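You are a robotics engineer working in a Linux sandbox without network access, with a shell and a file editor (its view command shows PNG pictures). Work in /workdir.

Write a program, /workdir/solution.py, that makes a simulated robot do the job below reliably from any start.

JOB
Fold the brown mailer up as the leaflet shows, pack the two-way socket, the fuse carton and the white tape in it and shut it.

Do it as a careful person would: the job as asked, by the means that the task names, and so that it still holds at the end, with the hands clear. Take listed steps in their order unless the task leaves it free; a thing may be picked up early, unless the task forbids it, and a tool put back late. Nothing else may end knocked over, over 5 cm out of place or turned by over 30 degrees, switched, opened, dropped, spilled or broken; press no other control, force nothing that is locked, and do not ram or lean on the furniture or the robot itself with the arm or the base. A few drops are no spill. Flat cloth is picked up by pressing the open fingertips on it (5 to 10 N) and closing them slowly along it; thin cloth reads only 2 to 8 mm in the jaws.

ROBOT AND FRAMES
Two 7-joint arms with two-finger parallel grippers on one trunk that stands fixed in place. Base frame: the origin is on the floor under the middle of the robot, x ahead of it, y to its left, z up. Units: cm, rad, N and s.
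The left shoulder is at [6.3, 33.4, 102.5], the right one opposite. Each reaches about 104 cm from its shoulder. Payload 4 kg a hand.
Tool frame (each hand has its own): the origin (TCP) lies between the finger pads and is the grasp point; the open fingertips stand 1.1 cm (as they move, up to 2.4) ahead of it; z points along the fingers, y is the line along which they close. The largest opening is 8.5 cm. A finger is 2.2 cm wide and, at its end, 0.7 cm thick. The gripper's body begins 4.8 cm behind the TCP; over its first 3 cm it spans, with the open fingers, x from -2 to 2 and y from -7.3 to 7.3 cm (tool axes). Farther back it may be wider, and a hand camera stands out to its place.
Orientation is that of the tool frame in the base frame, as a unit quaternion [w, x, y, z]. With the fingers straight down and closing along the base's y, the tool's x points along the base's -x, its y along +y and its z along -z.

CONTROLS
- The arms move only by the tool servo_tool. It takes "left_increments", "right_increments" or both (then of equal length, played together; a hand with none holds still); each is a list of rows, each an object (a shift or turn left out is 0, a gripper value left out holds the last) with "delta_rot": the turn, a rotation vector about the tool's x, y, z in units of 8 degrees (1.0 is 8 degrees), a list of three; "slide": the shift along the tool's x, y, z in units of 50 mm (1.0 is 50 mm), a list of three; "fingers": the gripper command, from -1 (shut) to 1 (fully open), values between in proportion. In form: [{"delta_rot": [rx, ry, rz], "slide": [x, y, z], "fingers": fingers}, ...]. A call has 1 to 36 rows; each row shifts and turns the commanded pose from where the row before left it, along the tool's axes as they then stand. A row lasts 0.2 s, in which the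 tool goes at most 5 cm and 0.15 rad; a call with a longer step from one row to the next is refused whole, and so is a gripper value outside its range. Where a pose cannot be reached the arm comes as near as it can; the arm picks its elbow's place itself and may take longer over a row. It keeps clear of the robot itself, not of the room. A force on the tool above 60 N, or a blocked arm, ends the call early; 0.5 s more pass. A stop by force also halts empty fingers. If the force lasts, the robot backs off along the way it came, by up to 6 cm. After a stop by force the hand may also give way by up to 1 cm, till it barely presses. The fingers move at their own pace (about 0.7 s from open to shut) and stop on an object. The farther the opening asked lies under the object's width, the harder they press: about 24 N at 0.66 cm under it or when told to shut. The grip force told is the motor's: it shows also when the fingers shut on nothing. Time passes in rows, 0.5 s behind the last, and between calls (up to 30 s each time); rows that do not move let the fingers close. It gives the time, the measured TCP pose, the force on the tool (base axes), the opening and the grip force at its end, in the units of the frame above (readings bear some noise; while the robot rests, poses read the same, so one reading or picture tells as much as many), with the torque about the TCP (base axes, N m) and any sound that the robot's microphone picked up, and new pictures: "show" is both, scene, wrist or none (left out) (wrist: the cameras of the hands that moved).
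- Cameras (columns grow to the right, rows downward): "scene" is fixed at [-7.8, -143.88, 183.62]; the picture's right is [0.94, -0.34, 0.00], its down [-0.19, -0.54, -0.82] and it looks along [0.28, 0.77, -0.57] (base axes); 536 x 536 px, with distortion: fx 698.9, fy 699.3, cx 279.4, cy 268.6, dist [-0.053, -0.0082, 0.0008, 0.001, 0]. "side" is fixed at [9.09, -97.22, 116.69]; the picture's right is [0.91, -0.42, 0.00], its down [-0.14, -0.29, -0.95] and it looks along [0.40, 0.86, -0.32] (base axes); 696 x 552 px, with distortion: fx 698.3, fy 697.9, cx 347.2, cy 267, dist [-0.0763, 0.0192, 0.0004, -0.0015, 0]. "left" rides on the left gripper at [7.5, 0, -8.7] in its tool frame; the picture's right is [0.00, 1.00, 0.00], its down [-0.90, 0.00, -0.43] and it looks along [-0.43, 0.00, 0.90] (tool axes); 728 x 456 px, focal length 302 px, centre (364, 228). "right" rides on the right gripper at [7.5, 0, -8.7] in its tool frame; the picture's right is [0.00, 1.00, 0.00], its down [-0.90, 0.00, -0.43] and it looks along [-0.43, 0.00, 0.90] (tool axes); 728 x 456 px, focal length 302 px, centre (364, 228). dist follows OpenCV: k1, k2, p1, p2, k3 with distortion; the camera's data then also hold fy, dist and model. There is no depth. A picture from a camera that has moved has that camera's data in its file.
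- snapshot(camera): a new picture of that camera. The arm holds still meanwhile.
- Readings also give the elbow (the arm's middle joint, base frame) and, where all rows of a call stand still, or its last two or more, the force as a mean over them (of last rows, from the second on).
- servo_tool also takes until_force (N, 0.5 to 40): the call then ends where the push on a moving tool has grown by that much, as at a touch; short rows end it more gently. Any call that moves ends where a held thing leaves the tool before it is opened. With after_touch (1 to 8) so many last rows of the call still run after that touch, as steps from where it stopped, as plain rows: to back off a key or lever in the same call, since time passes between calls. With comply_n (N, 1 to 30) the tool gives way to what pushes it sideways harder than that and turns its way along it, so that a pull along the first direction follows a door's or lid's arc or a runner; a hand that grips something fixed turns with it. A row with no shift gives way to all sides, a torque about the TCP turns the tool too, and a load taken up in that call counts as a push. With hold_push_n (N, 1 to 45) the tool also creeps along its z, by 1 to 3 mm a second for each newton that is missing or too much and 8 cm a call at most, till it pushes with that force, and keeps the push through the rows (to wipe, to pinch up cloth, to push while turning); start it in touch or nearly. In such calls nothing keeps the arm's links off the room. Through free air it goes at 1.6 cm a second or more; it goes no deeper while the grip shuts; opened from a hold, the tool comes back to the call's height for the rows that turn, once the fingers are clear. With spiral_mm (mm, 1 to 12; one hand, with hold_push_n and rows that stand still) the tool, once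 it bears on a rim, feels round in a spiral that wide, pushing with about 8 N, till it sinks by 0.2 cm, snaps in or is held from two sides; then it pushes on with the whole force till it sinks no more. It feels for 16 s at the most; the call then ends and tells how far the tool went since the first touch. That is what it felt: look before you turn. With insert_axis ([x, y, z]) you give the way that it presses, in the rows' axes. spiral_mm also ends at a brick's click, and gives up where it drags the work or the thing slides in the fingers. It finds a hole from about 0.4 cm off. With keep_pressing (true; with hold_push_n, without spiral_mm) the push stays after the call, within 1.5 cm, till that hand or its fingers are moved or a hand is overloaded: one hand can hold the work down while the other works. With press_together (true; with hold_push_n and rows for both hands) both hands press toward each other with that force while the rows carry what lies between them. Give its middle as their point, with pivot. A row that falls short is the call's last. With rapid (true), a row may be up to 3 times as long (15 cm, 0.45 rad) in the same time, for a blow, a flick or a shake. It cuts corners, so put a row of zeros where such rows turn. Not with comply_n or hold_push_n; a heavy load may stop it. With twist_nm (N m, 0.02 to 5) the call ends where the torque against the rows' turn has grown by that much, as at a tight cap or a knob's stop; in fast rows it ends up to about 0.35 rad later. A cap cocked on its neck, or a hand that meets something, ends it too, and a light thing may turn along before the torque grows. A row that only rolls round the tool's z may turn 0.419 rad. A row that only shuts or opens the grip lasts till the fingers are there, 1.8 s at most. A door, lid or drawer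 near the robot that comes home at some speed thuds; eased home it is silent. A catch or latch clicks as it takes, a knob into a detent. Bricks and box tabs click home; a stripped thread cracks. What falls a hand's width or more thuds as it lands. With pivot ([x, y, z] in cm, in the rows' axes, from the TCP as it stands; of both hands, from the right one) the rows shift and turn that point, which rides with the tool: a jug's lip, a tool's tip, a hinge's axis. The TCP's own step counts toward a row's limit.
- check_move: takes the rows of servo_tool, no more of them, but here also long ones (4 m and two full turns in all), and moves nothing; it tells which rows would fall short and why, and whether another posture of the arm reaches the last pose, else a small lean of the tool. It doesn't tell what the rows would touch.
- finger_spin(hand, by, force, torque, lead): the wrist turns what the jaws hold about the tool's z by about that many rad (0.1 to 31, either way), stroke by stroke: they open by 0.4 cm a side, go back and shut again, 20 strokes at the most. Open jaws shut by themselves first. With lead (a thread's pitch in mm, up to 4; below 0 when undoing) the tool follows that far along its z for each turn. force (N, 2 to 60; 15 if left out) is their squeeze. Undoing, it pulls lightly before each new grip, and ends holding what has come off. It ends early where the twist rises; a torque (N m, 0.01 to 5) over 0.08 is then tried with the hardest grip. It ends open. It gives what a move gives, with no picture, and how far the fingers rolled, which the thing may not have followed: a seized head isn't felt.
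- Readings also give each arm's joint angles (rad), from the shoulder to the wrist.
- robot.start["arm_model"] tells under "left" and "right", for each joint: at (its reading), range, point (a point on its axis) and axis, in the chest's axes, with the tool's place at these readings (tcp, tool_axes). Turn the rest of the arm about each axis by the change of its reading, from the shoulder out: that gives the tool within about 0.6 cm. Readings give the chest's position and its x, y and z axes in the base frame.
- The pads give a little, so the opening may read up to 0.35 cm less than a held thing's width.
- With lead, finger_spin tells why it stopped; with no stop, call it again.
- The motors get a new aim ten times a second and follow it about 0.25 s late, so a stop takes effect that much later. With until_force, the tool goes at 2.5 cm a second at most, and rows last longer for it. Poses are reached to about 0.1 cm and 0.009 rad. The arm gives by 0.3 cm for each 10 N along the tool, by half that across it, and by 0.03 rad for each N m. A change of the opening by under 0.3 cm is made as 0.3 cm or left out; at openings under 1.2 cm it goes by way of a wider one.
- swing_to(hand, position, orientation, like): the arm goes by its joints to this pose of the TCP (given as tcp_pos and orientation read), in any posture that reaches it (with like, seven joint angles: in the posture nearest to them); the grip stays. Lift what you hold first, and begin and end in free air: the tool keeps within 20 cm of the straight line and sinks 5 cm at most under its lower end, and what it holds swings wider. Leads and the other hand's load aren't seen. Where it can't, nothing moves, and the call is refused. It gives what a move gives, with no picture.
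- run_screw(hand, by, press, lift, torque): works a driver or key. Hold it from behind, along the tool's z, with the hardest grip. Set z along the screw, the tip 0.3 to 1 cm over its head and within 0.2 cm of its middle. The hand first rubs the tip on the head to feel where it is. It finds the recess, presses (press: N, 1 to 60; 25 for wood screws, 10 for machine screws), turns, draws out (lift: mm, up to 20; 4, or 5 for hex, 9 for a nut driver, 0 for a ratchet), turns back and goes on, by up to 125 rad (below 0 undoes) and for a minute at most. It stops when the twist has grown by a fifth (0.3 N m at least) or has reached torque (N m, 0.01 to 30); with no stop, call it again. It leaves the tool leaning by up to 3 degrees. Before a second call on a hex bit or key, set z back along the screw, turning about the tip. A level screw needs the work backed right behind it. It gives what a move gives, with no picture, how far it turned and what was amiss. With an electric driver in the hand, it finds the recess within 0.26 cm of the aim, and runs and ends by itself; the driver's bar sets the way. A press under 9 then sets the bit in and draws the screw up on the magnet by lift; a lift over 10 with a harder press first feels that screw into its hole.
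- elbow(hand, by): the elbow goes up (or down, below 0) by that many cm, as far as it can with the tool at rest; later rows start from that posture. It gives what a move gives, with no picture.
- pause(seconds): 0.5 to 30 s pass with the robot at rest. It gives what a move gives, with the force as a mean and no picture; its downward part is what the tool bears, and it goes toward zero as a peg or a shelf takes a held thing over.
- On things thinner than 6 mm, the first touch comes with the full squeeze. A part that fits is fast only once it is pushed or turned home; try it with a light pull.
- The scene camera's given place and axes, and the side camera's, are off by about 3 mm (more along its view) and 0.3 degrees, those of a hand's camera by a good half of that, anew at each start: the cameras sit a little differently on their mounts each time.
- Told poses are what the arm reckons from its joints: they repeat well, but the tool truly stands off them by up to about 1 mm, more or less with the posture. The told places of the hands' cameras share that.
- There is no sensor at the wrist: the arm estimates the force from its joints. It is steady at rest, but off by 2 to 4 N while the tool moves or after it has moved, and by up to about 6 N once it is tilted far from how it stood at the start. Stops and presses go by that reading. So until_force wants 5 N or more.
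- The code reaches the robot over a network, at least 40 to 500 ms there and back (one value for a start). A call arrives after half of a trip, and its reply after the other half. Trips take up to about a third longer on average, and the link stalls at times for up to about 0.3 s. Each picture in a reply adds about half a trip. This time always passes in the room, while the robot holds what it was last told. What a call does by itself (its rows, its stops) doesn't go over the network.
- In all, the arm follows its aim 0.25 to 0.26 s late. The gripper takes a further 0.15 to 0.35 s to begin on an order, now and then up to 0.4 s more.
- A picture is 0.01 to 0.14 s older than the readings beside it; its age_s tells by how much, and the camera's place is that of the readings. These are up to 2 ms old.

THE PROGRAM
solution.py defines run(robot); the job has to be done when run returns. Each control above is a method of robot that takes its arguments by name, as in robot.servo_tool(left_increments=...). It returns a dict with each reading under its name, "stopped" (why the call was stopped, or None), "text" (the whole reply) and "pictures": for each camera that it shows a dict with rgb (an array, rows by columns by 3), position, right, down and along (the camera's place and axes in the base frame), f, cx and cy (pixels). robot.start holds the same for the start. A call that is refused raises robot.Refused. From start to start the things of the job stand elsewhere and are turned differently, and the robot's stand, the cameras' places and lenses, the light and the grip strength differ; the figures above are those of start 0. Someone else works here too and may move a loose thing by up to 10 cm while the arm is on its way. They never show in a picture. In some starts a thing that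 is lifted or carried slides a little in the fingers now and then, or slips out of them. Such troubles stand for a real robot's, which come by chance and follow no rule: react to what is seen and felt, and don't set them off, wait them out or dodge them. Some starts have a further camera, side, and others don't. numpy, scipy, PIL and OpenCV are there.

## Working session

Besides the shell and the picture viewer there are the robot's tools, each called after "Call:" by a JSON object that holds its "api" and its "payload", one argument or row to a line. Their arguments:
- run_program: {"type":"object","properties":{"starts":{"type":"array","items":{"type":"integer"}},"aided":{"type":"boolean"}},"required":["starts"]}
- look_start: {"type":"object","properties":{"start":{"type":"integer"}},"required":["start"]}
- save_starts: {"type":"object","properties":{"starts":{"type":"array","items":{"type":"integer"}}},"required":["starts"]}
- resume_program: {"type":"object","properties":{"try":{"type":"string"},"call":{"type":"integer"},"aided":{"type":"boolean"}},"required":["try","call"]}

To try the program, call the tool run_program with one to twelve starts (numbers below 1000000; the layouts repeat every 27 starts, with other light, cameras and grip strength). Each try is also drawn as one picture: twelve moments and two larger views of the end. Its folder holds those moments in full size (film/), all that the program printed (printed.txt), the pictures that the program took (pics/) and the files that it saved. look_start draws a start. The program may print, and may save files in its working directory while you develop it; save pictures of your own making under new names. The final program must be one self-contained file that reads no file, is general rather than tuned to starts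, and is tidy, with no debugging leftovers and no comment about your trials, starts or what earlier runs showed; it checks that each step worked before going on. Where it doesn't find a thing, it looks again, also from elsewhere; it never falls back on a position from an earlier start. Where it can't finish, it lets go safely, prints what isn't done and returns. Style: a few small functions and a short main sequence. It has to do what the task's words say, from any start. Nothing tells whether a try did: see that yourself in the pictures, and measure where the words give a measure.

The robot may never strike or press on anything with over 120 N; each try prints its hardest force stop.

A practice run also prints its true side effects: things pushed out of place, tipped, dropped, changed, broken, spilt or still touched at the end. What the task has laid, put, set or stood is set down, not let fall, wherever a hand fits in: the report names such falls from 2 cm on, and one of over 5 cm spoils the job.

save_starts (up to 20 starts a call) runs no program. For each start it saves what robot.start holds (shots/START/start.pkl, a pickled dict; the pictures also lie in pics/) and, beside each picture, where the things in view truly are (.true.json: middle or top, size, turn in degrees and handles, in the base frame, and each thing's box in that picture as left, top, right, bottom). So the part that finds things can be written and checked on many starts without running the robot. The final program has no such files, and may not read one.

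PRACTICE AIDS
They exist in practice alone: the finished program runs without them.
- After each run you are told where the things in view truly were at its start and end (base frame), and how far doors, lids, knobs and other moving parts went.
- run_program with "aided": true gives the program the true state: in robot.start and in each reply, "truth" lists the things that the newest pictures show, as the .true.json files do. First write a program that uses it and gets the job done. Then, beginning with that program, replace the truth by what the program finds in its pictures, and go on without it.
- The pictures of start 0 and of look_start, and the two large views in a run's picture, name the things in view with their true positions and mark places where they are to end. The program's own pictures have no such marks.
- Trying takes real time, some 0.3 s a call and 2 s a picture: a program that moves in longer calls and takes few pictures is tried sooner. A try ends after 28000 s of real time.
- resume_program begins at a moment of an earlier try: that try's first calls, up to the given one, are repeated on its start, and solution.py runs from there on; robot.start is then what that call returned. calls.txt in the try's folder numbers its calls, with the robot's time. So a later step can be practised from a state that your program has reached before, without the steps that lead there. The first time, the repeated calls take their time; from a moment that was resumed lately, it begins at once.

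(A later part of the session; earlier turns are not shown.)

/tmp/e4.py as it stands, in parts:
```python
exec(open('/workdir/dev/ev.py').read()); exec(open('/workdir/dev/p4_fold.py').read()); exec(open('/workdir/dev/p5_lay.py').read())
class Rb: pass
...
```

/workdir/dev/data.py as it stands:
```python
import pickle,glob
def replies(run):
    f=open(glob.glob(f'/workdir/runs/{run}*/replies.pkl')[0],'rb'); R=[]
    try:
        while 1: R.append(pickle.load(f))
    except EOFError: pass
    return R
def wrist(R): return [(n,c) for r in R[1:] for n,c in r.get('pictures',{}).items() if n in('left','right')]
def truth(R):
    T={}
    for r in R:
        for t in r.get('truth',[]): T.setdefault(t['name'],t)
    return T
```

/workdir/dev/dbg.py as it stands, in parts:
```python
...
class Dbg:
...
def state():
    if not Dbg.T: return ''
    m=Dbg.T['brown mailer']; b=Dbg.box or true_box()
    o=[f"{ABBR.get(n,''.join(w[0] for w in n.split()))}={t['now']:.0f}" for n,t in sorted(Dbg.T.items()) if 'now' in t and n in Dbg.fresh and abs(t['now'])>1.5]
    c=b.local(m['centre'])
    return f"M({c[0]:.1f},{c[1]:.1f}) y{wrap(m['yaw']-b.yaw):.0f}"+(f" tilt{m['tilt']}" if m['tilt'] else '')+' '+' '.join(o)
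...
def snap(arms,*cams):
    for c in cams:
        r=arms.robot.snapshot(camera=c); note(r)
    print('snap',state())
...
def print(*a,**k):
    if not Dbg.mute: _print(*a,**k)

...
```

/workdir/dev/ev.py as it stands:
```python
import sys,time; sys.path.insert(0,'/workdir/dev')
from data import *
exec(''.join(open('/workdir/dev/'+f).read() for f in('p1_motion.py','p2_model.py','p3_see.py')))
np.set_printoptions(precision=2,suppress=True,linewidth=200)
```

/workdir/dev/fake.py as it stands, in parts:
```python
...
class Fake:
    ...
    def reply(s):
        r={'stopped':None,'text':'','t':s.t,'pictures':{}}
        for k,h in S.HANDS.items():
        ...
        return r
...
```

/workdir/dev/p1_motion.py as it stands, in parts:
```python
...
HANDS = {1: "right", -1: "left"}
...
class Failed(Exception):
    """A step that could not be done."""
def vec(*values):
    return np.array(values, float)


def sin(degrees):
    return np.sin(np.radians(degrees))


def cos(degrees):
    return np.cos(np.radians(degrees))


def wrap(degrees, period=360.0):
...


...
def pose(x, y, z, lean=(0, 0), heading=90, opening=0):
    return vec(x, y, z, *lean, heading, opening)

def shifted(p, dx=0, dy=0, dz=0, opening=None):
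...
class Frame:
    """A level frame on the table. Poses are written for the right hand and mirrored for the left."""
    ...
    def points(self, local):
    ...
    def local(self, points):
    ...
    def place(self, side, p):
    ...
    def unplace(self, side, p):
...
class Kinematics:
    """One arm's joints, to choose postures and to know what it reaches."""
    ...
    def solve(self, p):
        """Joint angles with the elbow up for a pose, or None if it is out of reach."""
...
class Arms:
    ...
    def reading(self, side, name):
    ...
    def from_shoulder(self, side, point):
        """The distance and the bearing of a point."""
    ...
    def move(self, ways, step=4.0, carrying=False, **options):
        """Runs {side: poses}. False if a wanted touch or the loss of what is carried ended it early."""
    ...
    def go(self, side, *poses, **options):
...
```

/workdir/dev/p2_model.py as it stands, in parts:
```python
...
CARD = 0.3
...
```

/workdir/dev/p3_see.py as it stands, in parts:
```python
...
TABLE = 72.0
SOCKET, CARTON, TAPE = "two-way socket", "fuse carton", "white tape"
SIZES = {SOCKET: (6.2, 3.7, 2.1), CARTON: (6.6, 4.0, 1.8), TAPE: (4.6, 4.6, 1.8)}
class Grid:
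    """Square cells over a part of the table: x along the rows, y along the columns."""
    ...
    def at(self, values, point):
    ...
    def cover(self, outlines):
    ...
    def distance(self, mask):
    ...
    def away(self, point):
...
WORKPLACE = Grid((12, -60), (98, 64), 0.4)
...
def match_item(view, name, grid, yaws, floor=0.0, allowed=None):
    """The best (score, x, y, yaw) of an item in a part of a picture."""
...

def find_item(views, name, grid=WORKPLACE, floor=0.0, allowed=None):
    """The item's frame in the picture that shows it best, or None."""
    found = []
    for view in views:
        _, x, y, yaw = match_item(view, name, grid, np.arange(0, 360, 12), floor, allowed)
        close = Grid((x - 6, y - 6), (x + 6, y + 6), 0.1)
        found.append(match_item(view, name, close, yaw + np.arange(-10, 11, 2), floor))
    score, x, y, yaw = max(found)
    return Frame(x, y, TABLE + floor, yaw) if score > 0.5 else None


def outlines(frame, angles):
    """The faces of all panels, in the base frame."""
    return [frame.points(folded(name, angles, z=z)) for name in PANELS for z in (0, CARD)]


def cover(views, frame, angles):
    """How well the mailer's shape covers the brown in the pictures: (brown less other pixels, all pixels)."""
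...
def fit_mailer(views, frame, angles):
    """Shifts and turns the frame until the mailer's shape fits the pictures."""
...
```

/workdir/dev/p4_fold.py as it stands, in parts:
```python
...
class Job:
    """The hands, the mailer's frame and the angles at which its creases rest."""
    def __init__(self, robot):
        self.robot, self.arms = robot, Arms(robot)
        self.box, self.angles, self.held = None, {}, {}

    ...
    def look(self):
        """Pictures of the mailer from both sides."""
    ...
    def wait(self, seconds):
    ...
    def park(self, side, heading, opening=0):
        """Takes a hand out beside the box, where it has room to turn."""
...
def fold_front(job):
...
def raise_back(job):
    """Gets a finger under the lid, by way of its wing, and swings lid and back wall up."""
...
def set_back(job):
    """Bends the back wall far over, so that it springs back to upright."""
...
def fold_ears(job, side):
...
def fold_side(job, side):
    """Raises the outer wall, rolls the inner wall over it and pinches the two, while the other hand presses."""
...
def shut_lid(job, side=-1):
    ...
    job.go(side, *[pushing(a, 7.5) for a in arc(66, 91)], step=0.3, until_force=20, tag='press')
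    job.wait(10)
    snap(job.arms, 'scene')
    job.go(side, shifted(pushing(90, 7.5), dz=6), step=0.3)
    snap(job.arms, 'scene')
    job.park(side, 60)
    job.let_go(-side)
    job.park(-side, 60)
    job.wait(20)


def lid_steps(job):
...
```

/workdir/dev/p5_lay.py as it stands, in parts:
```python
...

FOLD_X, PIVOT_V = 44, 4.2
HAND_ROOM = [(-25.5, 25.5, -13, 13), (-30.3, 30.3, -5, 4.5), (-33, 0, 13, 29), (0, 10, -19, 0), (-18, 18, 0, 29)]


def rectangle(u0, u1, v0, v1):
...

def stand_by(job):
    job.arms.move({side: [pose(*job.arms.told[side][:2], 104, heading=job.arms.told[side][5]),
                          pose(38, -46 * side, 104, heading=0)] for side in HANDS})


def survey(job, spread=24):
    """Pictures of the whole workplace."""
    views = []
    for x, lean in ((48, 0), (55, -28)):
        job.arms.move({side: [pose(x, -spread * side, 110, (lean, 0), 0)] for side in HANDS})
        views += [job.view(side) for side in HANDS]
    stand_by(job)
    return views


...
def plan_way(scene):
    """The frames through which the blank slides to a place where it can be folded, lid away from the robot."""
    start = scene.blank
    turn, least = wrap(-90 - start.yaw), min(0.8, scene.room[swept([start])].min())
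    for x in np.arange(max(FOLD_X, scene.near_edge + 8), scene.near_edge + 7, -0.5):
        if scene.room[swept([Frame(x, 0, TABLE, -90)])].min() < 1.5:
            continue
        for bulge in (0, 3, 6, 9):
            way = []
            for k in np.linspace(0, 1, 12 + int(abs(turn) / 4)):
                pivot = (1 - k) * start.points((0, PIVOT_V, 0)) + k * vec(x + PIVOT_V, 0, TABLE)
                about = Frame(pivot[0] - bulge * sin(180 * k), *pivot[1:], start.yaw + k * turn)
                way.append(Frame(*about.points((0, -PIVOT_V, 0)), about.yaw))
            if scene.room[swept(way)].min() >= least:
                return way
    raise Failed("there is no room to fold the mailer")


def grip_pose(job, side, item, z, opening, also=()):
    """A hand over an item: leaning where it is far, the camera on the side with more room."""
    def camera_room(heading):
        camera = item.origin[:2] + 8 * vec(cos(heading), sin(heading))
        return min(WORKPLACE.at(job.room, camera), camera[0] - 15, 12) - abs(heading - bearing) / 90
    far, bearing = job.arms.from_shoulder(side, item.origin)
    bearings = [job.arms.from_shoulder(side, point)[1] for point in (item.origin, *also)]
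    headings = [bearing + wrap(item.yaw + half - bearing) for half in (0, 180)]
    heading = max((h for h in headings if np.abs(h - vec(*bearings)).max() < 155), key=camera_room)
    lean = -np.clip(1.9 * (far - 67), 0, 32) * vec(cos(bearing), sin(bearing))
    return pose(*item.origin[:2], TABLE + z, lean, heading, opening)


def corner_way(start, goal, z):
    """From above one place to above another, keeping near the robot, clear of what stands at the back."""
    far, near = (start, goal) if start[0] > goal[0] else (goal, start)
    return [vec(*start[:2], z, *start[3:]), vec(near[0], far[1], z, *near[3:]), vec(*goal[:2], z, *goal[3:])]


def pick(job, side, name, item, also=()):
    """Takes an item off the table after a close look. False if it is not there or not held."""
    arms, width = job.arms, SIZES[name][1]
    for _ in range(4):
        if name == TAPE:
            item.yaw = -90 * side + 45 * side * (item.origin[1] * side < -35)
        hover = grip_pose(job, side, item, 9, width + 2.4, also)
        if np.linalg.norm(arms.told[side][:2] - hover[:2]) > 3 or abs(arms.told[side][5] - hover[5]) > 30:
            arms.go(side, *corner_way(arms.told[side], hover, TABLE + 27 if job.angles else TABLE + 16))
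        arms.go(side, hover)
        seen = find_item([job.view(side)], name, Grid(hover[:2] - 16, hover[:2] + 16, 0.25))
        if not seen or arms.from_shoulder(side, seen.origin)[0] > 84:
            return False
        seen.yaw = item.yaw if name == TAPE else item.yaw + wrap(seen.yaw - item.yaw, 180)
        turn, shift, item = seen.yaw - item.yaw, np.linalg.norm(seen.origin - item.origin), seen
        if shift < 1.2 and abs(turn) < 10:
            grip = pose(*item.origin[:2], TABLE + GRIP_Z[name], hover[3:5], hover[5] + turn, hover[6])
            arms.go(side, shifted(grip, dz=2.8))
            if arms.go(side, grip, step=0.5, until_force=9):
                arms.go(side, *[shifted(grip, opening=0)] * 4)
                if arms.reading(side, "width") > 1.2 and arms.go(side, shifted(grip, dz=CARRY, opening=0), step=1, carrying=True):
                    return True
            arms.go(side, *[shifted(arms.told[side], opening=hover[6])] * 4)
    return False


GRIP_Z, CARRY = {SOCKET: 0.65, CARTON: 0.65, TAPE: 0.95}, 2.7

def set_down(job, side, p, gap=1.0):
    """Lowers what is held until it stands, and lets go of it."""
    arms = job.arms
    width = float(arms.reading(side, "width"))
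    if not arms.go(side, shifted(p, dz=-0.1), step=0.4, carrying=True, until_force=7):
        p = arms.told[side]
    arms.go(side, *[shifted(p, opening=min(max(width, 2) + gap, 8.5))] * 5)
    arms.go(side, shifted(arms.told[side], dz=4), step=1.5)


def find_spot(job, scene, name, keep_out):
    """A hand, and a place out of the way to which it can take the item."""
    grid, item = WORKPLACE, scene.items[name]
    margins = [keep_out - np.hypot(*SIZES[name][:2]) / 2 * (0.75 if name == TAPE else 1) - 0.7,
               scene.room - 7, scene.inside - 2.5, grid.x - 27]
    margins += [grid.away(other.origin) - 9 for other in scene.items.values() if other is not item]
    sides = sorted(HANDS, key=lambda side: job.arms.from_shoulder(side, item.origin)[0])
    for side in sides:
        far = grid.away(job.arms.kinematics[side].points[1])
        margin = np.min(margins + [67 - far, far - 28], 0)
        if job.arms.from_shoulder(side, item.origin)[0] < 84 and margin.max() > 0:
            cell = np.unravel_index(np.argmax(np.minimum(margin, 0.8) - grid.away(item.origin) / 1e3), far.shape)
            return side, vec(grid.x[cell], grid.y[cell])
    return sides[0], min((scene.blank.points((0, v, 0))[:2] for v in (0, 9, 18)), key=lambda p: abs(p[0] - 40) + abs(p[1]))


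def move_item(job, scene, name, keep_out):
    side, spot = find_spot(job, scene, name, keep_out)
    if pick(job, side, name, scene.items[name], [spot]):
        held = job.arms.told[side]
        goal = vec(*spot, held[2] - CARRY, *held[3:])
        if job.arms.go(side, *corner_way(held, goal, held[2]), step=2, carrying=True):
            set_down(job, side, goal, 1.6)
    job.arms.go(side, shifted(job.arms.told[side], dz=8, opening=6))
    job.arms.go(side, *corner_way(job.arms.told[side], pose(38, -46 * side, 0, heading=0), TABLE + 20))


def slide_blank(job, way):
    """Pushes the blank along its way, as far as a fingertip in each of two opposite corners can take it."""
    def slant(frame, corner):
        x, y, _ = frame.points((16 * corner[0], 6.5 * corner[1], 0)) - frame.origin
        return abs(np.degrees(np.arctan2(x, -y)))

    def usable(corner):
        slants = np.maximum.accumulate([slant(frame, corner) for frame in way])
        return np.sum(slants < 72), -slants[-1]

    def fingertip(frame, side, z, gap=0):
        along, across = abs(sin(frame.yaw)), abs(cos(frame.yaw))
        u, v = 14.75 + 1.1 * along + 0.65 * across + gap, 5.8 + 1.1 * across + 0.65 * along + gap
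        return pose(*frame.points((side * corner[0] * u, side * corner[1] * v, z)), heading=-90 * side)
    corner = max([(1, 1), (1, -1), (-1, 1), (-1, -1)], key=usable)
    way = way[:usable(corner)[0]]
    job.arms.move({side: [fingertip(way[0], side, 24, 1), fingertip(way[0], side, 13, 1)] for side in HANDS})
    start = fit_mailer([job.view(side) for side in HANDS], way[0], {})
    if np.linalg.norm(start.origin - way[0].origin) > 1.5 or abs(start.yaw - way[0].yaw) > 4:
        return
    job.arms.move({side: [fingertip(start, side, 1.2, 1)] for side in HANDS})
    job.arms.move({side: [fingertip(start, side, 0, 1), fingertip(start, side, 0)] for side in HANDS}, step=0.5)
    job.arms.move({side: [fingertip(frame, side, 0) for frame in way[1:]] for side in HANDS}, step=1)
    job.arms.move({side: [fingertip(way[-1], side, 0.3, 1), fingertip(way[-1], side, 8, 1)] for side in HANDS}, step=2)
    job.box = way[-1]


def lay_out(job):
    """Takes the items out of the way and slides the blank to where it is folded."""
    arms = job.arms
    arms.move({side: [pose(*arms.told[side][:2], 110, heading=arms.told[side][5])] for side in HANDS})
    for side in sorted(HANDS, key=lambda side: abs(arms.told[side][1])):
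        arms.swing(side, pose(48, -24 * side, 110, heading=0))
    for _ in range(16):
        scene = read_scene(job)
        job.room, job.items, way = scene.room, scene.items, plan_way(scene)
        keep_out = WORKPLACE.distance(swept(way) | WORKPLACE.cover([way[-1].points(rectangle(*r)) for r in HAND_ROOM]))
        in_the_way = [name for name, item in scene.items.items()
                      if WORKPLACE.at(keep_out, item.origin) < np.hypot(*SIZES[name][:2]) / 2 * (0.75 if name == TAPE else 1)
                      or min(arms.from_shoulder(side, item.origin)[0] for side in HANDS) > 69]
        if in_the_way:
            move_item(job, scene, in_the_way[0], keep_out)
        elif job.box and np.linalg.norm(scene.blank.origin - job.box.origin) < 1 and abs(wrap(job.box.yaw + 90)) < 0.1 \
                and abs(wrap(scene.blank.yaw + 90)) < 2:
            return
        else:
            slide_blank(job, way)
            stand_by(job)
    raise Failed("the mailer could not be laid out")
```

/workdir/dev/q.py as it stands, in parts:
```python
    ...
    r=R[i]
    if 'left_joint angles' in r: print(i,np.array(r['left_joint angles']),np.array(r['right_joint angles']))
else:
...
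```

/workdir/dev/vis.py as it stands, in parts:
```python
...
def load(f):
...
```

View /tmp/a.png

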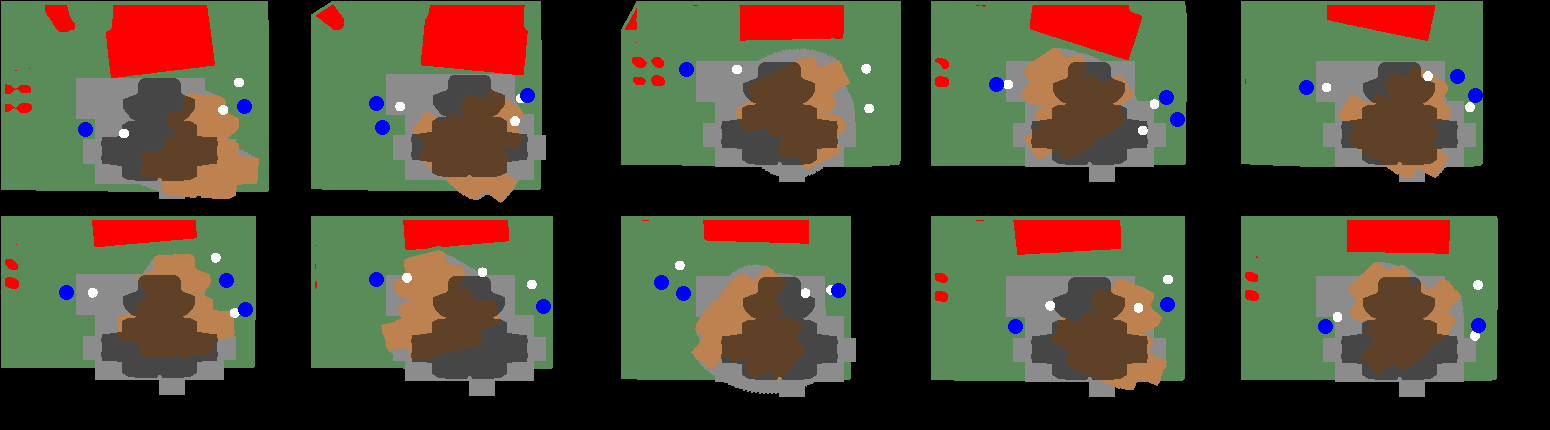

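```bash
cd /workdir; python3 - <<'E'
import re
s=open('dev/p3_see.py').read()
old=s[s.index('def find_item('):s.index('def outlines(')]
new='''def find_item(views, name, grid=WORKPLACE, floor=0.0, allowed=None):
    """The item's frame in the picture that shows it best, or None."""
    found = [(0.6, None, None, None)]
    for view in views:
        _, x, y, yaw = match_item(view, name, grid, np.arange(0, 360, 12), floor, allowed)
        close = Grid((x - 6, y - 6), (x + 6, y + 6), 0.1)
        best = match_item(view, name, close, yaw + np.arange(-10, 11, 2), floor)
        rivals = [match_item(view, other, close, best[3] + vec(0, 180), floor, close.away(best[1:3]) < 1.5)
                  for other in SIZES if other != name]
        if best > max(rivals):
            found.append(best)
    _, x, y, yaw = max(found, key=lambda match: match[0])
    return None if x is None else Frame(x, y, TABLE + floor, yaw)


'''
open('dev/p3_see.py','w').write(s.replace(old,new))
s=open('dev/p4_fold.py').read()
s=s.replace("self.box, self.angles, self.held = None, {}, {}","self.box, self.room, self.items, self.angles, self.held = None, None, {}, {}, {}")
open('dev/p4_fold.py','w').write(s)
E
cat > dev/d5.py <<'E'

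# ---- dev tracing
def trace(name,fmt):
    f=globals()[name]
    def g(*a,**k):
        try: r=f(*a,**k)
        except Failed as e: print(f'#{Dbg.n}',name,'FAILED',e); raise
        try: print(f'#{Dbg.n}',name,fmt(r,*a,**k))
        except Exception as e: print(name,'fmt',e)
        return r
    globals()[name]=g
def fr(f): return 'None' if f is None else f'({f.origin[0]:.1f},{f.origin[1]:.1f},{f.yaw:.0f})'
def err(f,name):
    if name not in Dbg.T or f is None: return ''
    t=Dbg.T[name]; return f" e({f.origin[0]-t['centre'][0]:.2f},{f.origin[1]-t['centre'][1]:.2f},{0 if name==TAPE else wrap(f.yaw-t['yaw'],180):.1f})"
trace('read_scene',lambda s,job:fr(s.blank)+err(s.blank,'brown mailer')+f' edge {s.near_edge:.0f} '+' '.join(n[:4]+fr(i) for n,i in s.items.items()))
trace('pick',lambda r,job,side,name,*a,**k:f'{HANDS[side]} {name} {r} w={float(job.arms.reading(side,"width")):.2f}')
trace('find_spot',lambda r,*a:f'{r[0]} {r[1].round()}')
trace('slide_blank',lambda r,job,way:fr(way[0])+fr(way[-1])+fr(job.box))
E
cat > dev/t10.py <<'E'
def run(robot):
    job=Job(robot); Dbg.angles=job.angles; Dbg.quiet=True
    try: lay_out(job)
    except (Failed,robot.Refused) as e: print('FAILED',e); snap(job.arms,'scene')
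    print('t',job.arms.reply['t'])
E
dev/mk p1_motion.py p2_model.py p3_see.py p4_fold.py p5_lay.py dbg.py d5.py t10.py; python3 /tmp/e4.py
```

```text
0 21.2 37.5 [('two-', 1, [55.0, -34.0]), ('whit', -1, [46.0, 30.0])] 3.6s
3 21.6 39.0 [('two-', 1, [60.0, -23.0]), ('fuse', -1, [47.0, 35.0]), ('whit', -1, [56.0, 37.0])] 3.4s
7 31.2 44.0 [('whit', -1, [70.0, 37.0])] 3.4s
9 31.6 44.0 [('two-', 1, [50.0, -35.0]), ('fuse', 1, [59.0, -31.0]), ('whit', -1, [64.0, 37.0])] 3.4s
11 31.2 44.0 [('two-', 1, [67.0, -23.0]), ('fuse', 1, [60.0, -30.0]), ('whit', -1, [63.0, 37.0])] 3.4s
13 36.8 44.8 [('two-', 1, [60.0, -34.0]), ('fuse', 1, [72.0, -27.0]), ('whit', -1, [67.0, 37.0])] 3.3s
16 36.4 44.4 [('two-', 1, [61.0, -30.0]), ('whit', -1, [72.0, 37.0])] 3.2s
19 32.0 44.0 [('two-', -1, [66.0, 38.0]), ('fuse', 1, [68.0, -24.0]), ('whit', -1, [71.0, 47.0])] 3.3s
22 31.6 44.0 [('two-', 1, [62.0, -31.0]), ('whit', -1, [53.0, 30.0])] 3.5s
24 31.6 44.0 [('fuse', 1, [54.0, -32.0]), ('whit', -1, [53.0, 30.0])] 3.5s
```

Call:
{"api": "run_program", "payload": {
  "starts": [0,7,13],
  "aided": true
}}

```text
start 0: the program ran to its end; ended at 143 s after 65 calls; force stops 0; side effects: none; picture: runs/047_start0/film.png
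truly, at the start (base frame, cm): brown mailer middle [31.0, -16.2, 72.1], turned -93.0 degrees; two-way socket middle [53.8, -25.4, 73.3], turned -116.0 degrees; brown mailer inside top [31.4, -16.2, 72.3], turned -93.0 degrees; fuse carton middle [64.7, -31.6, 72.9], turned 77.0 degrees; white tape middle [44.8, 14.1, 72.9], turned -154.0 degrees; brown mailer left inner wall middle [32.2, 3.7, 72.2], turned to -0.0 degrees (shut 90.0, open 0.0); brown mailer left wall top middle [32.0, 0.3, 72.2], turned to -0.0 degrees (shut 90.0, open 0.0); brown mailer left back ear middle [40.4, -4.7, 72.2], turned to 0.0 degrees (shut 90.0, open 0.0); brown mailer left outer wall middle [31.8, -3.2, 72.2], turned to -0.0 degrees (shut 90.0, open 0.0); brown mailer left lid wing middle [49.1, -6.2, 72.1], turned to 0.0 degrees (shut 90.0, open 0.0); brown mailer right lid wing middle [47.9, -28.2, 72.1], turned to 0.0 degrees (shut 90.0, open 0.0); brown mailer left front ear middle [23.1, -3.7, 72.2], turned to -0.0 degrees (shut 90.0, open 0.0); brown mailer back wall middle [39.8, -16.7, 72.1], turned to -0.0 degrees (shut 90.0, open 0.0); brown mailer right back ear middle [39.0, -28.6, 72.1], turned to 0.0 degrees (shut 90.0, open 0.0); brown mailer right inner wall middle [29.9, -36.1, 72.2], turned to -0.0 degrees (shut 90.0, open 0.0); brown mailer lid middle [48.5, -17.2, 72.1], turned to -0.0 degrees (shut 90.0, open 0.0)
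truly, at the end (base frame, cm): brown mailer middle [37.9, 0.0, 72.2], turned -90.0 degrees; two-way socket middle [55.3, -34.0, 73.0], turned -116.0 degrees; brown mailer inside top [38.3, 0.0, 72.3], turned -90.0 degrees; fuse carton middle [64.7, -31.6, 72.9], turned 77.0 degrees; white tape middle [46.3, 29.5, 72.9], turned -154.0 degrees; red plug shell middle [54.8, 52.9, 74.2], turned -90.0 degrees; green plug shell middle [54.8, 60.2, 74.2], turned -50.0 degrees; yellow plug shell middle [62.1, 52.9, 74.2], turned -70.0 degrees; blue plug shell middle [62.1, 60.2, 74.2], turned -30.0 degrees; brown mailer left inner wall middle [37.8, 19.9, 72.2], turned to 0.0 degrees (shut 90.0, open 0.0); brown mailer right inner wall middle [37.9, -19.9, 72.2], turned to 0.0 degrees (shut 90.0, open 0.0)
truly, parts that move: brown mailer left inner wall turns from 90 (shut) to 0 (open) degrees: -0 at the start, -0 to -0 on the way, 0 at the end; brown mailer left wall top turns from 90 (shut) to 0 (open) degrees: -0 at the start, -0 to -0 on the way, 0 at the end; brown mailer left back ear turns from 90 (shut) to 0 (open) degrees: 0 at the start, 0 to 0 on the way, 0 at the end; brown mailer left outer wall turns from 90 (shut) to 0 (open) degrees: -0 at the start, -0 to -0 on the way, -0 at the end; brown mailer left lid wing turns from 90 (shut) to 0 (open) degrees: 0 at the start, 0 to 0 on the way, 0 at the end; brown mailer right lid wing turns from 90 (shut) to 0 (open) degrees: 0 at the start, 0 to 0 on the way, 0 at the end; brown mailer left front ear turns from 90 (shut) to 0 (open) degrees: -0 at the start, -0 to 0.1 on the way, 0 at the end; brown mailer back wall turns from 90 (shut) to 0 (open) degrees: -0 at the start, -0 to -0 on the way, 0 at the end
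#10 read_scene (30.7,-16.2,-94) e(-0.30,-0.05,-0.6) edge 21 two-(53.8,-25.6,244) fuse(64.8,-31.8,78) whit(44.4,14.2,-10)
#10 find_spot 1 [ 55. -34.]
#17 pick right two-way socket True w=3.67
#30 read_scene (30.8,-16.3,-94) e(-0.20,-0.10,-0.6) edge 21 two-(55.3,-34.0,244) fuse(64.9,-31.8,78) whit(44.4,14.1,-10)
#30 find_spot -1 [46. 30.]
#37 pick left white tape True w=4.65
#50 read_scene (30.9,-16.3,-93) e(-0.15,-0.10,-0.4) edge 21 two-(55.3,-34.0,244) fuse(64.8,-31.8,78) whit(46.1,29.5,-10)
#57 slide_blank (30.8,-16.3,-93)(38.0,-0.0,-90)(38.0,-0.0,-90)
#65 read_scene (37.7,-0.3,-90) e(-0.20,-0.30,0.4) edge 21 two-(55.3,-34.0,244) fuse(64.8,-31.8,78) whit(46.1,29.5,-10)
t 142.6

start 7: the program ran to its end; ended at 84 s after 40 calls; force stops 0; side effects: none; picture: runs/047_start7/film.png
truly, at the start (base frame, cm): brown mailer middle [59.1, -5.0, 72.2], turned 116.0 degrees; two-way socket middle [70.2, -34.7, 73.0], turned -110.0 degrees; brown mailer inside top [58.7, -5.2, 72.3], turned 116.0 degrees; fuse carton middle [54.3, -35.9, 72.9], turned 37.0 degrees; white tape middle [70.0, 17.0, 72.9], turned 97.0 degrees; brown mailer left lid wing middle [48.1, -22.6, 72.2], turned to -0.0 degrees (shut 90.0, open 0.0); brown mailer left back ear middle [56.5, -19.6, 72.2], turned to -0.0 degrees (shut 90.0, open 0.0); brown mailer right inner wall middle [50.4, 12.9, 72.2], turned to -0.0 degrees (shut 90.0, open 0.0); brown mailer right wall top middle [51.9, 9.8, 72.2], turned to -0.0 degrees (shut 90.0, open 0.0); brown mailer left inner wall middle [67.7, -22.9, 72.2], turned to -0.0 degrees (shut 90.0, open 0.0); brown mailer right back ear middle [46.0, 2.0, 72.2], turned to -0.0 degrees (shut 90.0, open 0.0); brown mailer right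 outer wall middle [53.4, 6.7, 72.2], turned to 0.0 degrees (shut 90.0, open 0.0); brown mailer left wall top middle [66.2, -19.9, 72.2], turned to -0.0 degrees (shut 90.0, open 0.0); brown mailer left outer wall middle [64.7, -16.7, 72.2], turned to 0.0 degrees (shut 90.0, open 0.0); brown mailer lid middle [43.4, -12.6, 72.2], turned to -0.0 degrees (shut 90.0, open 0.0); brown mailer right lid wing middle [38.5, -2.7, 72.2], turned to -0.0 degrees (shut 90.0, open 0.0)
truly, at the end (base frame, cm): brown mailer middle [52.2, 0.2, 72.2], turned -178.0 degrees; two-way socket middle [70.2, -34.7, 73.0], turned -110.0 degrees; brown mailer inside top [52.2, -0.2, 72.3], turned -178.0 degrees; fuse carton middle [54.3, -35.9, 72.9], turned 37.0 degrees; white tape middle [70.2, 37.6, 72.9], turned 96.0 degrees; brown mailer left back ear middle [64.4, -8.0, 72.2], turned to 0.2 degrees (shut 90.0, open 0.0); brown mailer left wall top middle [68.7, 0.8, 72.2], turned to 0.1 degrees (shut 90.0, open 0.0); brown mailer left outer wall middle [65.2, 0.6, 72.1], turned to -0.0 degrees (shut 90.0, open 0.0); brown mailer left inner wall middle [72.1, 0.9, 72.2], turned to 0.0 degrees (shut 90.0, open 0.0); mailer leaflet middle [91.1, -4.6, 85.3], turned -89.0 degrees; brown mailer left lid wing middle [63.8, -16.9, 72.2], turned to 0.0 degrees (shut 90.0, open 0.0); brown mailer right front ear middle [39.9, 8.5, 72.2], turned to 0.0 degrees (shut 90.0, open 0.0); brown mailer right wall top middle [35.7, -0.3, 72.2], turned to 0.0 degrees (shut 90.0, open 0.0); brown mailer right outer wall middle [39.2, -0.2, 72.2], turned to 0.0 degrees (shut 90.0, open 0.0); brown mailer right inner wall middle [32.3, -0.4, 72.2], turned to 0.0 degrees (shut 90.0, open 0.0); brown mailer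 back wall middle [52.5, -8.6, 72.1], turned to -0.0 degrees (shut 90.0, open 0.0)
truly, parts that move: brown mailer left lid wing turns from 90 (shut) to 0 (open) degrees: -0 at the start, -0 to -0 on the way, 0 at the end; brown mailer left back ear turns from 90 (shut) to 0 (open) degrees: -0 at the start, -0 to 0.2 on the way, 0.2 at the end; brown mailer right inner wall turns from 90 (shut) to 0 (open) degrees: -0 at the start, -0 to -0 on the way, 0 at the end; brown mailer right wall top turns from 90 (shut) to 0 (open) degrees: -0 at the start, -0 to -0 on the way, 0 at the end; brown mailer left inner wall turns from 90 (shut) to 0 (open) degrees: -0 at the start, -0 to -0 on the way, 0 at the end; brown mailer right back ear turns from 90 (shut) to 0 (open) degrees: -0 at the start, -0 to -0 on the way, 0 at the end; brown mailer right outer wall turns from 90 (shut) to 0 (open) degrees: 0 at the start, 0 to 0 on the way, 0 at the end; brown mailer left wall top turns from 90 (shut) to 0 (open) degrees: -0 at the start, -0 to 0.1 on the way, 0.1 at the end
#10 read_scene (59.1,-5.1,116) e(0.00,-0.10,-0.2) edge 32 two-(70.3,-34.7,250) fuse(54.4,-35.9,38) whit(70.0,16.9,-10)
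#10 find_spot -1 [70. 37.]
#17 pick left white tape True w=4.60
#30 read_scene (59.2,-5.1,116) e(0.05,-0.15,-0.4) edge 32 two-(70.4,-34.7,250) fuse(54.4,-35.9,38) whit(70.3,37.5,-10)
#38 slide_blank (59.2,-5.1,116)(44.0,0.0,270)(52.2,0.2,182)
FAILED a pose is out of reach
snap M(0.0,0.0) y0 
t 83.9

start 13: the program ran to its end; ended at 197 s after 85 calls; force stops 0; side effects: none; picture: runs/047_start13/film.png
truly, at the start (base frame, cm): brown mailer middle [53.1, -6.8, 72.2], turned -88.0 degrees; two-way socket middle [58.7, -30.3, 73.3], turned 30.0 degrees; brown mailer inside top [53.5, -6.8, 72.3], turned -88.0 degrees; fuse carton middle [80.9, -22.7, 72.9], turned -116.0 degrees; white tape middle [66.5, 26.6, 72.9], turned -165.0 degrees; brown mailer right wall top middle [53.7, -23.2, 72.2], turned to -0.0 degrees (shut 90.0, open 0.0); brown mailer right inner wall middle [53.8, -26.7, 72.2], turned to -0.0 degrees (shut 90.0, open 0.0); brown mailer right front ear middle [44.9, -19.0, 72.2], turned to -0.0 degrees (shut 90.0, open 0.0); brown mailer right outer wall middle [53.6, -19.8, 72.2], turned to 0.0 degrees (shut 90.0, open 0.0); brown mailer right back ear middle [62.2, -18.5, 72.1], turned to 0.0 degrees (shut 90.0, open 0.0); brown mailer left inner wall middle [52.5, 13.1, 72.2], turned to -0.0 degrees (shut 90.0, open 0.0); brown mailer front wall middle [44.4, -7.1, 72.2], turned to -0.0 degrees (shut 90.0, open 0.0); brown mailer left wall top middle [52.6, 9.7, 72.2], turned to -0.0 degrees (shut 90.0, open 0.0); brown mailer left outer wall middle [52.7, 6.2, 72.2], turned to -0.0 degrees (shut 90.0, open 0.0); brown mailer left front ear middle [44.1, 4.9, 72.2], turned to -0.0 degrees (shut 90.0, open 0.0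); brown mailer back wall middle [61.9, -6.5, 72.1], turned to 0.0 degrees (shut 90.0, open 0.0)
truly, at the end (base frame, cm): brown mailer middle [44.9, 0.0, 72.2], turned -90.0 degrees; two-way socket middle [60.1, -34.6, 73.0], turned 30.0 degrees; brown mailer inside top [45.3, 0.0, 72.3], turned -90.0 degrees; fuse carton middle [71.0, -25.7, 72.9], turned -117.0 degrees; white tape middle [66.8, 37.1, 72.9], turned -164.0 degrees; brown mailer left inner wall middle [44.8, 19.9, 72.2], turned to 0.0 degrees (shut 90.0, open 0.0); brown mailer right inner wall middle [44.9, -19.9, 72.2], turned to -0.0 degrees (shut 90.0, open 0.0)
truly, parts that move: brown mailer right wall top turns from 90 (shut) to 0 (open) degrees: -0 at the start, -0 to -0 on the way, -0 at the end; brown mailer right inner wall turns from 90 (shut) to 0 (open) degrees: -0 at the start, -0 to -0 on the way, -0 at the end; brown mailer right front ear turns from 90 (shut) to 0 (open) degrees: -0 at the start, -0 to -0 on the way, 0 at the end; brown mailer right outer wall turns from 90 (shut) to 0 (open) degrees: 0 at the start, 0 to 0 on the way, 0 at the end; brown mailer right back ear turns from 90 (shut) to 0 (open) degrees: 0 at the start, 0 to 0 on the way, 0 at the end; brown mailer left inner wall turns from 90 (shut) to 0 (open) degrees: -0 at the start, -0 to -0 on the way, 0 at the end; brown mailer front wall turns from 90 (shut) to 0 (open) degrees: -0 at the start, -0 to -0 on the way, -0 at the end; brown mailer left wall top turns from 90 (shut) to 0 (open) degrees: -0 at the start, -0 to -0 on the way, 0 at the end
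#10 read_scene (53.2,-6.6,-88) e(0.05,0.15,0.0) edge 37 two-(58.6,-30.1,210) fuse(80.7,-22.5,244) whit(66.7,26.8,-10)
#10 find_spot 1 [ 60. -34.]
#17 pick right two-way socket True w=3.87
#30 read_scene (53.1,-6.6,-88) e(0.00,0.10,0.0) edge 37 two-(59.9,-34.1,210) fuse(80.8,-22.4,244) whit(66.6,26.7,-10)
#30 find_spot 1 [ 71. -26.]
#37 pick right fuse carton True w=4.23
  !! ["stopped in row 7 (right hand): the force on the tool changed by as much as was asked; the commanded pose now lies on the row's line, as far along as the tool got"]
#50 read_scene (53.1,-6.6,-88) e(0.05,0.10,-0.2) edge 37 two-(59.9,-34.1,210) fuse(71.0,-25.4,242) whit(66.7,26.8,-10)
#50 find_spot -1 [67. 37.]
#57 pick left white tape True w=4.56
#70 read_scene (53.1,-6.6,-88) e(0.05,0.05,0.0) edge 37 two-(60.0,-34.1,210) fuse(71.0,-25.4,242) whit(67.0,37.2,-10)
#77 slide_blank (53.1,-6.6,-88)(44.8,-0.0,-90)(44.8,-0.0,-90)
#85 read_scene (44.8,0.2,-90) e(-0.10,0.15,-0.0) edge 37 two-(60.0,-34.1,210) fuse(71.0,-25.4,242) whit(67.0,37.2,-10)
t 196.5
```

```bash
cd /workdir; tail -8 runs/047_start7/calls.txt | cut -c1-300; python3 - <<'E'
exec(open('dev/ev.py').read())
R=replies('047_start7')
for i in (36,37,38,39): print(i,R[i]['left_tcp_pos'],R[i]['right_tcp_pos'],R[i]['left_joint angles'],R[i]['right_joint angles'])
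print(R[39]['text'][:600])
R=replies('047_start13')
for i in range(33,45): print(i,R[i].get('right_tcp_pos'),R[i].get('right_force'),R[i].get('right_width'),R[i].get('stopped'))
E
```

```text
33 67.4 s snapshot
34 68.8 s servo_tool
35 70.6 s servo_tool
36 78.4 s servo_tool
37 80.0 s servo_tool
38 81.7 s servo_tool
39 83.9 s servo_tool
40 84.0 s snapshot
36 [38.43, 8.33, 74.36] [67.78, -8.7, 74.37] [0.827, 0.731, 0.255, 2.005, -0.389, 0.45, -1.855] [0.452, 1.155, 0.22, 0.894, -0.225, 1.117, -1.833]
37 [36.48, 6.63, 74.35] [67.77, -6.21, 74.37] [0.895, 0.728, 0.26, 2.019, -0.405, 0.443, -1.902] [0.483, 1.18, 0.223, 0.831, -0.229, 1.152, -1.873]
38 [35.43, 7.57, 82.29] [68.8, -7.17, 82.34] [0.983, 0.534, 0.375, 2.023, -0.314, 0.639, -1.974] [0.459, 1.107, 0.234, 0.731, -0.218, 1.323, -1.869]
39 [35.46, 7.58, 102.34] [68.76, -7.21, 100.1] [1.094, 0.225, 0.48, 1.696, -0.106, 1.243, -2.162] [0.396, 1.136, 0.243, 0.073, -0.234, 1.929, -1.95]
t: 83.9
left_tcp_pos: [35.46, 7.58, 102.34]
left_orientation: [0.0, 0.706, 0.708, 0.001]
left_force: [-0.3, 0.0, -1.5]
left_torque: [0.33, -0.1, -0.02]
left_width: 0.0
left_grip_force: 24.3
left_joint angles: [1.094, 0.225, 0.48, 1.696, -0.106, 1.243, -2.162]
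left_elbow: [11.01, 24.6, 143.39]
right_tcp_pos: [68.76, -7.21, 100.1]
right_orientation: [0.002, -0.706, 0.708, -0.001]
right_force: [-1.6, 1.8, 0.7]
right_torque: [-0.34, -0.06, -0.17]
right_width: 0.0
right_grip_force: 26.4
right_joint angles: [0.396, 1.136, 0.243, 0.073, -0.234, 1.929, -1.95]
right_elbow: [41.5, -18.69, 120.0]
right h
33 None None None None
34 [80.6, -22.72, 77.18] [-1.4, 0.2, 1.1] 6.39 None
35 [80.59, -22.71, 74.73] [-2.5, -0.4, 5.2] 6.45 None
36 [80.33, -22.72, 74.93] [-1.7, -0.4, 0.5] 4.23 None
37 [80.34, -22.66, 77.58] [-1.8, -0.3, 0.9] 4.23 None
38 [70.45, -25.6, 77.51] [-0.4, 0.4, 0.5] 4.23 None
39 [70.54, -25.69, 74.92] [-1.9, -0.4, 2.9] 4.23 stopped in row 7 (right hand): the force on the tool changed by as much as was asked; the commanded pose now lies on the row's line, as far along as the tool got
40 [70.7, -25.69, 74.69] [-0.8, -1.2, 4.2] 5.97 None
41 [70.6, -25.68, 78.57] [-0.5, -0.1, 1.8] 5.88 None
42 [70.7, -25.69, 86.47] [-1.0, -0.7, 0.2] 5.88 None
43 [37.92, -46.03, 94.39] [0.4, 1.3, -0.1] 0.0 None
44 [47.93, -24.04, 112.44] [-1.1, 0.7, -0.2] 0.0 None
```

```bash
cd /workdir; python3 - <<'E'
exec(open('dev/ev.py').read())
import json
for s in range(27):
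    T={}
    for f in glob.glob(f'shots/{s}/pics/*.true.json'):
        t=json.load(open(f)); t=t if isinstance(t,list) else t['things']
        for x in t: T.setdefault(x['name'],x)
    st=pickle.load(open(f'shots/{s}/start.pkl','rb')); K={k:Kinematics(st,k) for k in HANDS}
    o=[]
    for n in SIZES:
        if n not in T: o.append('--'); continue
        c=T[n]['centre']; d={k:np.linalg.norm(vec(*c[:2])-K[k].points[1][:2]) for k in K}; k=min(d,key=d.get)
        o.append(f"{n[:4]}({c[0]:.0f},{c[1]:.0f}) {HANDS[k][0]}{d[k]:.0f}"+('*' if d[k]>70 else ''))
    m=T['brown mailer']; print(s,f"M({m['centre'][0]:.0f},{m['centre'][1]:.0f},{m['yaw']:.0f})",*o)
K=K[1]
for z in (72.6,76,81,88):
  for lean in (0,10,20,30):
    for far in np.arange(66,100,0.5):
        if K.solve(pose(K.points[1][0]+far,K.points[1][1],z,(-lean,0),0,4)) is None: break
    print(z,lean,far,end=' | ')
  print()
E
```

```text
0 M(31,-16,-93) two-(54,-25) r48 fuse(65,-32) r59 whit(45,14) l43
1 M(47,12,-94) two-(41,-16) r39 fuse(58,-17) r54 whit(58,38) l52
2 M(42,-11,-106) two-(39,-42) r34 fuse(53,-37) r47 whit(60,3) l62
3 M(35,2,-129) two-(58,-20) r54 fuse(49,-18) r46 whit(55,28) l49
4 M(54,-12,-102) two-(48,-40) r42 fuse(63,-35) r56 whit(63,23) l58
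5 M(55,6,-87) two-(54,-25) r49 fuse(73,-14) r70 whit(65,42) l60
6 M(39,-2,-69) two-(35,-26) r30 fuse(62,-23) r58 whit(51,38) l45
7 M(59,-5,116) two-(70,-35) r64 fuse(54,-36) r48 whit(70,17) l66
8 M(59,-12,-42) two-(48,-31) r41 fuse(57,-34) r51 whit(62,27) l56
9 M(51,4,-56) two-(45,-21) r41 fuse(56,-26) r51 whit(64,33) l58
10 M(38,5,-106) two-(37,-24) r32 fuse(48,-23) r44 whit(47,39) l42
11 M(43,2,-123) two-(67,-12) r65 fuse(55,-29) r50 whit(62,29) l57
12 M(48,-10,-123) two-(53,-41) r47 fuse(43,-34) r36 whit(45,17) l42
13 M(53,-7,-88) two-(59,-30) r53 fuse(81,-23) r76* whit(66,27) l61
14 M(48,-3,-124) two-(82,-23) r76* fuse(62,-32) r56 whit(68,32) l63
15 M(42,7,-107) two-(50,-21) r46 fuse(64,-20) r59 whit(64,20) l59
16 M(54,11,-76) two-(75,-6) r74* fuse(70,-25) r65 whit(73,25) l67
17 M(48,-2,-118) two-(47,-25) r42 fuse(56,-38) r50 whit(70,16) l67
18 M(39,3,-110) two-(37,-29) r31 fuse(60,-25) r54 whit(62,24) l57
19 M(56,16,139) two-(66,-11) r64 fuse(68,-21) r63 whit(77,40) l71*
20 M(49,2,-64) two-(75,-24) r70* fuse(42,-23) r38 whit(72,26) l67
21 M(51,11,145) two-(53,-27) r47 fuse(73,-25) r68 whit(68,29) l62
22 M(43,-8,-112) two-(61,-20) r56 fuse(72,-32) r66 whit(62,15) l58
23 M(46,4,-131) two-(49,-26) r44 fuse(59,-26) r54 whit(58,29) l53
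24 M(53,-4,-47) two-(70,-32) r64 fuse(49,-30) r44 whit(57,25) l51
25 M(37,4,-62) two-(65,-32) r59 fuse(62,-18) r59 whit(58,31) l52
26 M(38,-8,-83) two-(52,-28) r46 fuse(60,-34) r53 whit(64,11) l62
72.6 0 73.5 | 72.6 10 79.0 | 72.6 20 85.0 | 72.6 30 90.0 | 
76 0 73.0 | 76 10 79.0 | 76 20 84.5 | 76 30 90.0 | 
81 0 72.5 | 81 10 78.5 | 81 20 84.0 | 81 30 90.0 | 
88 0 71.0 | 88 10 77.0 | 88 20 83.0 | 88 30 88.5 | 
```

```bash
cd /workdir; python3 - <<'E'
s=open('dev/p5_lay.py').read()
old=s[s.index('def stand_by('):s.index('def survey(')]
s=s.replace(old,'''def stand_by(job):
    job.arms.move({side: [pose(38, -46 * side, 104, heading=0)] for side in HANDS})


''')
s=s.replace("way.append(Frame(*about.points((0, -PIVOT_V, 0)), about.yaw))","way.append(Frame(*about.points((0, -PIVOT_V, 0)), about.yaw))")
s=s.replace("about = Frame(pivot[0] - bulge * sin(180 * k), *pivot[1:], start.yaw + k * turn)","about = Frame(pivot[0] - bulge * sin(180 * k), *pivot[1:], -90 - (1 - k) * turn)")
s=s.replace("abs(start.yaw - way[0].yaw) > 4","abs(start.yaw - way[0].yaw) > 4")
old=s[s.index('def grip_pose('):s.index('def corner_way(')]
s=s.replace(old,'''def hover_pose(job, side, name, item, also):
    """A hand over an item, its camera on the side with more room. Far off, it leans about its closing line."""
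    def camera_room(heading):
        camera = item.origin[:2] + 8 * vec(cos(heading), sin(heading))
        return min(WORKPLACE.at(job.room, camera), camera[0] - 15, 12) - abs(heading - bearing) / 90
    far, bearing = job.arms.from_shoulder(side, item.origin)
    yaw, opening = bearing if name == TAPE else item.yaw, SIZES[name][1] + 2.4
    if far > UPRIGHT_REACH and abs(wrap(yaw - bearing, 180)) > 45:
        yaw, opening = yaw + 90, 8.5
    bearings = vec(bearing, *[job.arms.from_shoulder(side, point)[1] for point in also])
    headings = [bearing + wrap(yaw + half - bearing) for half in (0, 180)]
    heading = max((h for h in headings if np.abs(h - bearings).max() < 155), key=camera_room)
    lean = max(far - UPRIGHT_REACH, 0) / -0.6 / cos(heading - bearing) * vec(cos(heading), sin(heading))
    return pose(*item.origin[:2], TABLE + 9, lean, heading, opening)


''')
old=s[s.index('def pick('):s.index('def set_down(')]
s=s.replace(old,'''def pick(job, side, name, also=()):
    """Takes an item off the table after a close look. False if it is not there or not held."""
    arms = job.arms
    for _ in range(4):
        item = job.items[name]
        hover = hover_pose(job, side, name, item, also)
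        if np.linalg.norm(arms.told[side][:2] - hover[:2]) > 12 or abs(arms.told[side][5] - hover[5]) > 30:
            arms.go(side, *corner_way(arms.told[side], hover, TABLE + 16))
        arms.go(side, hover)
        seen = find_item([job.view(side)], name, Grid(hover[:2] - 16, hover[:2] + 16, 0.25))
        if not seen or arms.from_shoulder(side, seen.origin)[0] > FULL_REACH:
            return False
        job.items[name], turn = seen, 0 if name == TAPE else wrap(seen.yaw - item.yaw, 180)
        if np.linalg.norm(seen.origin - item.origin) > 1.2 or abs(turn) > 10:
            continue
        height = max(GRIP_Z[name], 0.15 + 1.1 * sin(np.hypot(*hover[3:5])))
        grip = pose(*seen.origin[:2], TABLE + height, hover[3:5], hover[5] + turn, hover[6])
        arms.go(side, shifted(grip, dz=2.8))
        if arms.go(side, grip, step=0.5, until_force=9):
            arms.go(side, *[shifted(grip, opening=0)] * 4)
            if arms.reading(side, "width") > 1.2 and arms.go(side, shifted(grip, dz=CARRY, opening=0), step=1, carrying=True):
                return True
        arms.go(side, *[shifted(arms.told[side], opening=hover[6])] * 4)
    return False


''')
s=s.replace("FOLD_X, PIVOT_V = 44, 4.2\n","FOLD_X, PIVOT_V = 44, 4.2\nUPRIGHT_REACH, FULL_REACH = 69.5, 85\nGRIP_Z, CARRY = {SOCKET: 0.65, CARTON: 0.65, TAPE: 0.95}, 2.7\n")
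s=s.replace("item.origin)[0] < 84","item.origin)[0] < FULL_REACH").replace("for side in HANDS) > 69]","for side in HANDS) > UPRIGHT_REACH - 0.5]")
s=s.replace("if pick(job, side, name, scene.items[name], [spot]):","if pick(job, side, name, [spot]):")
s=s.replace("abs(wrap(job.box.yaw + 90)) < 0.1","job.box.yaw == -90")
open('dev/p5_lay.py','w').write(s)
E
cat > dev/p6_pack.py <<'E'


# ---------------------------------------------------------------- packing

SLOTS = {SOCKET: 1, CARTON: -1, TAPE: 0}


def put_in(job, side, name):
    """Takes the held item over the wall, sets it down and pushes it aside, short of where the lid's wing comes."""
    def inside(u, z, opening=0):
        return pose(side * SLOTS[name] * u, 0.3, z, heading=270, opening=opening)
    u, _, z, _, _, heading, _ = job.box.unplace(side, job.arms.told[side])
    way = [pose(u, -4, z, heading=heading), pose(24, -4, z, heading=heading), pose(24, -4, z, heading=240),
           pose(16, -1, z, heading=260), pose(16, -1, 8.3 + GRIP_Z[name], heading=265), inside(2.8, 8.3 + GRIP_Z[name]),
           inside(2.8, 2.6 + GRIP_Z[name])]
    if not job.go(side, *way, step=2, carrying=True):
        return False
    set_down(job, side, job.box.place(side, inside(2.8, CARD + GRIP_Z[name])), 0.8 if SLOTS[name] else 0.6)
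    if SLOTS[name]:
        job.go(side, inside(0, 5), inside(-1, 5), inside(-1, 1))
        job.go(side, inside(6.25 - SIZES[name][1], 1), inside(1.5, 1), step=0.6)
    job.go(side, inside(0, 10, job.arms.told[side][6]))
    return True


def pack(job, name):
    for _ in range(5):
        side = min(HANDS, key=lambda side: job.arms.from_shoulder(side, job.items[name].origin)[0])
        job.park(side, None, 6)
        if pick(job, side, name) and put_in(job, side, name):
            job.go(side, pose(0, 0, 12, heading=270))
            seen = find_item([job.view(side)], name, Grid(job.box.origin[:2] - 14, job.box.origin[:2] + 14, 0.25), CARD)
            print(name, seen and (job.box.local(seen.origin), seen.yaw))
            job.park(side, None)
            return
        job.arms.go(side, shifted(job.arms.told[side], dz=10, opening=5))
        job.park(side, None)
        job.items[name] = find_item(survey(job), name)
    raise Failed(f"the {name} is not packed")
E
cat >> dev/d5.py <<'E'
def measure(job,label,use=False):
    V=job.look(); f=fit_mailer(V,job.box,job.angles); c=cover(V,f,job.angles)
    print(f'#{Dbg.n} LOOK',label,'fit',err(f,'brown mailer'),'box',err(job.box,'brown mailer'),f'{c[0]/c[1]:.2f}',state())
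    if use: job.box=f
    Dbg.box=job.box
E
cat > dev/t10.py <<'E'
def run(robot):
    job=Job(robot); Dbg.angles=job.angles; Dbg.quiet=True
    try:
        lay_out(job); measure(job,'flat')
        job.park(-1,90,8.5); job.park(1,0,8.5)
        fold_front(job); measure(job,'front')
        job.park(-1,90,8.5); job.park(1,240)
        raise_back(job); set_back(job); measure(job,'back')
        fold_ears(job,1); measure(job,'rears'); fold_ears(job,-1); measure(job,'lears')
        fold_side(job,1); measure(job,'rside'); fold_side(job,-1); measure(job,'lside',True)
        job.room=np.minimum(job.room,WORKPLACE.distance(WORKPLACE.cover(outlines(job.box,job.angles))))
        for n in SIZES: pack(job,n)
        measure(job,'packed',True)
        lid_steps(job); measure(job,'shut')
    except (Failed,robot.Refused) as e: print('FAILED',e); snap(job.arms,'scene')
    print('t',job.arms.reply['t'])
E
python3 - <<'E'
import re
s=open('/workdir/dev/p4_fold.py').read()
s=re.sub(r"    snap\(.*\n","",s); s=re.sub(r", tag=f?'[^']*'","",s); s=s.replace("    job.wait(20)\n","")
open('/workdir/dev/p4_fold.py','w').write(s)
E
cat > dev/all <<'E'
#!/bin/bash
/workdir/dev/mk p1_motion.py p2_model.py p3_see.py p4_fold.py p5_lay.py p6_pack.py dbg.py d5.py ${1:-t10.py}
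E
chmod +x dev/all; dev/all; grep -n "GRIP_Z, CARRY" solution.py; grep -n "snap\|tag=" dev/p4_fold.py
```

```text
813:GRIP_Z, CARRY = {SOCKET: 0.65, CARTON: 0.65, TAPE: 0.95}, 2.7
39:        return View(self.robot.snapshot(camera=HANDS[side])["pictures"][HANDS[side]], self.arms.told[side][6])
```

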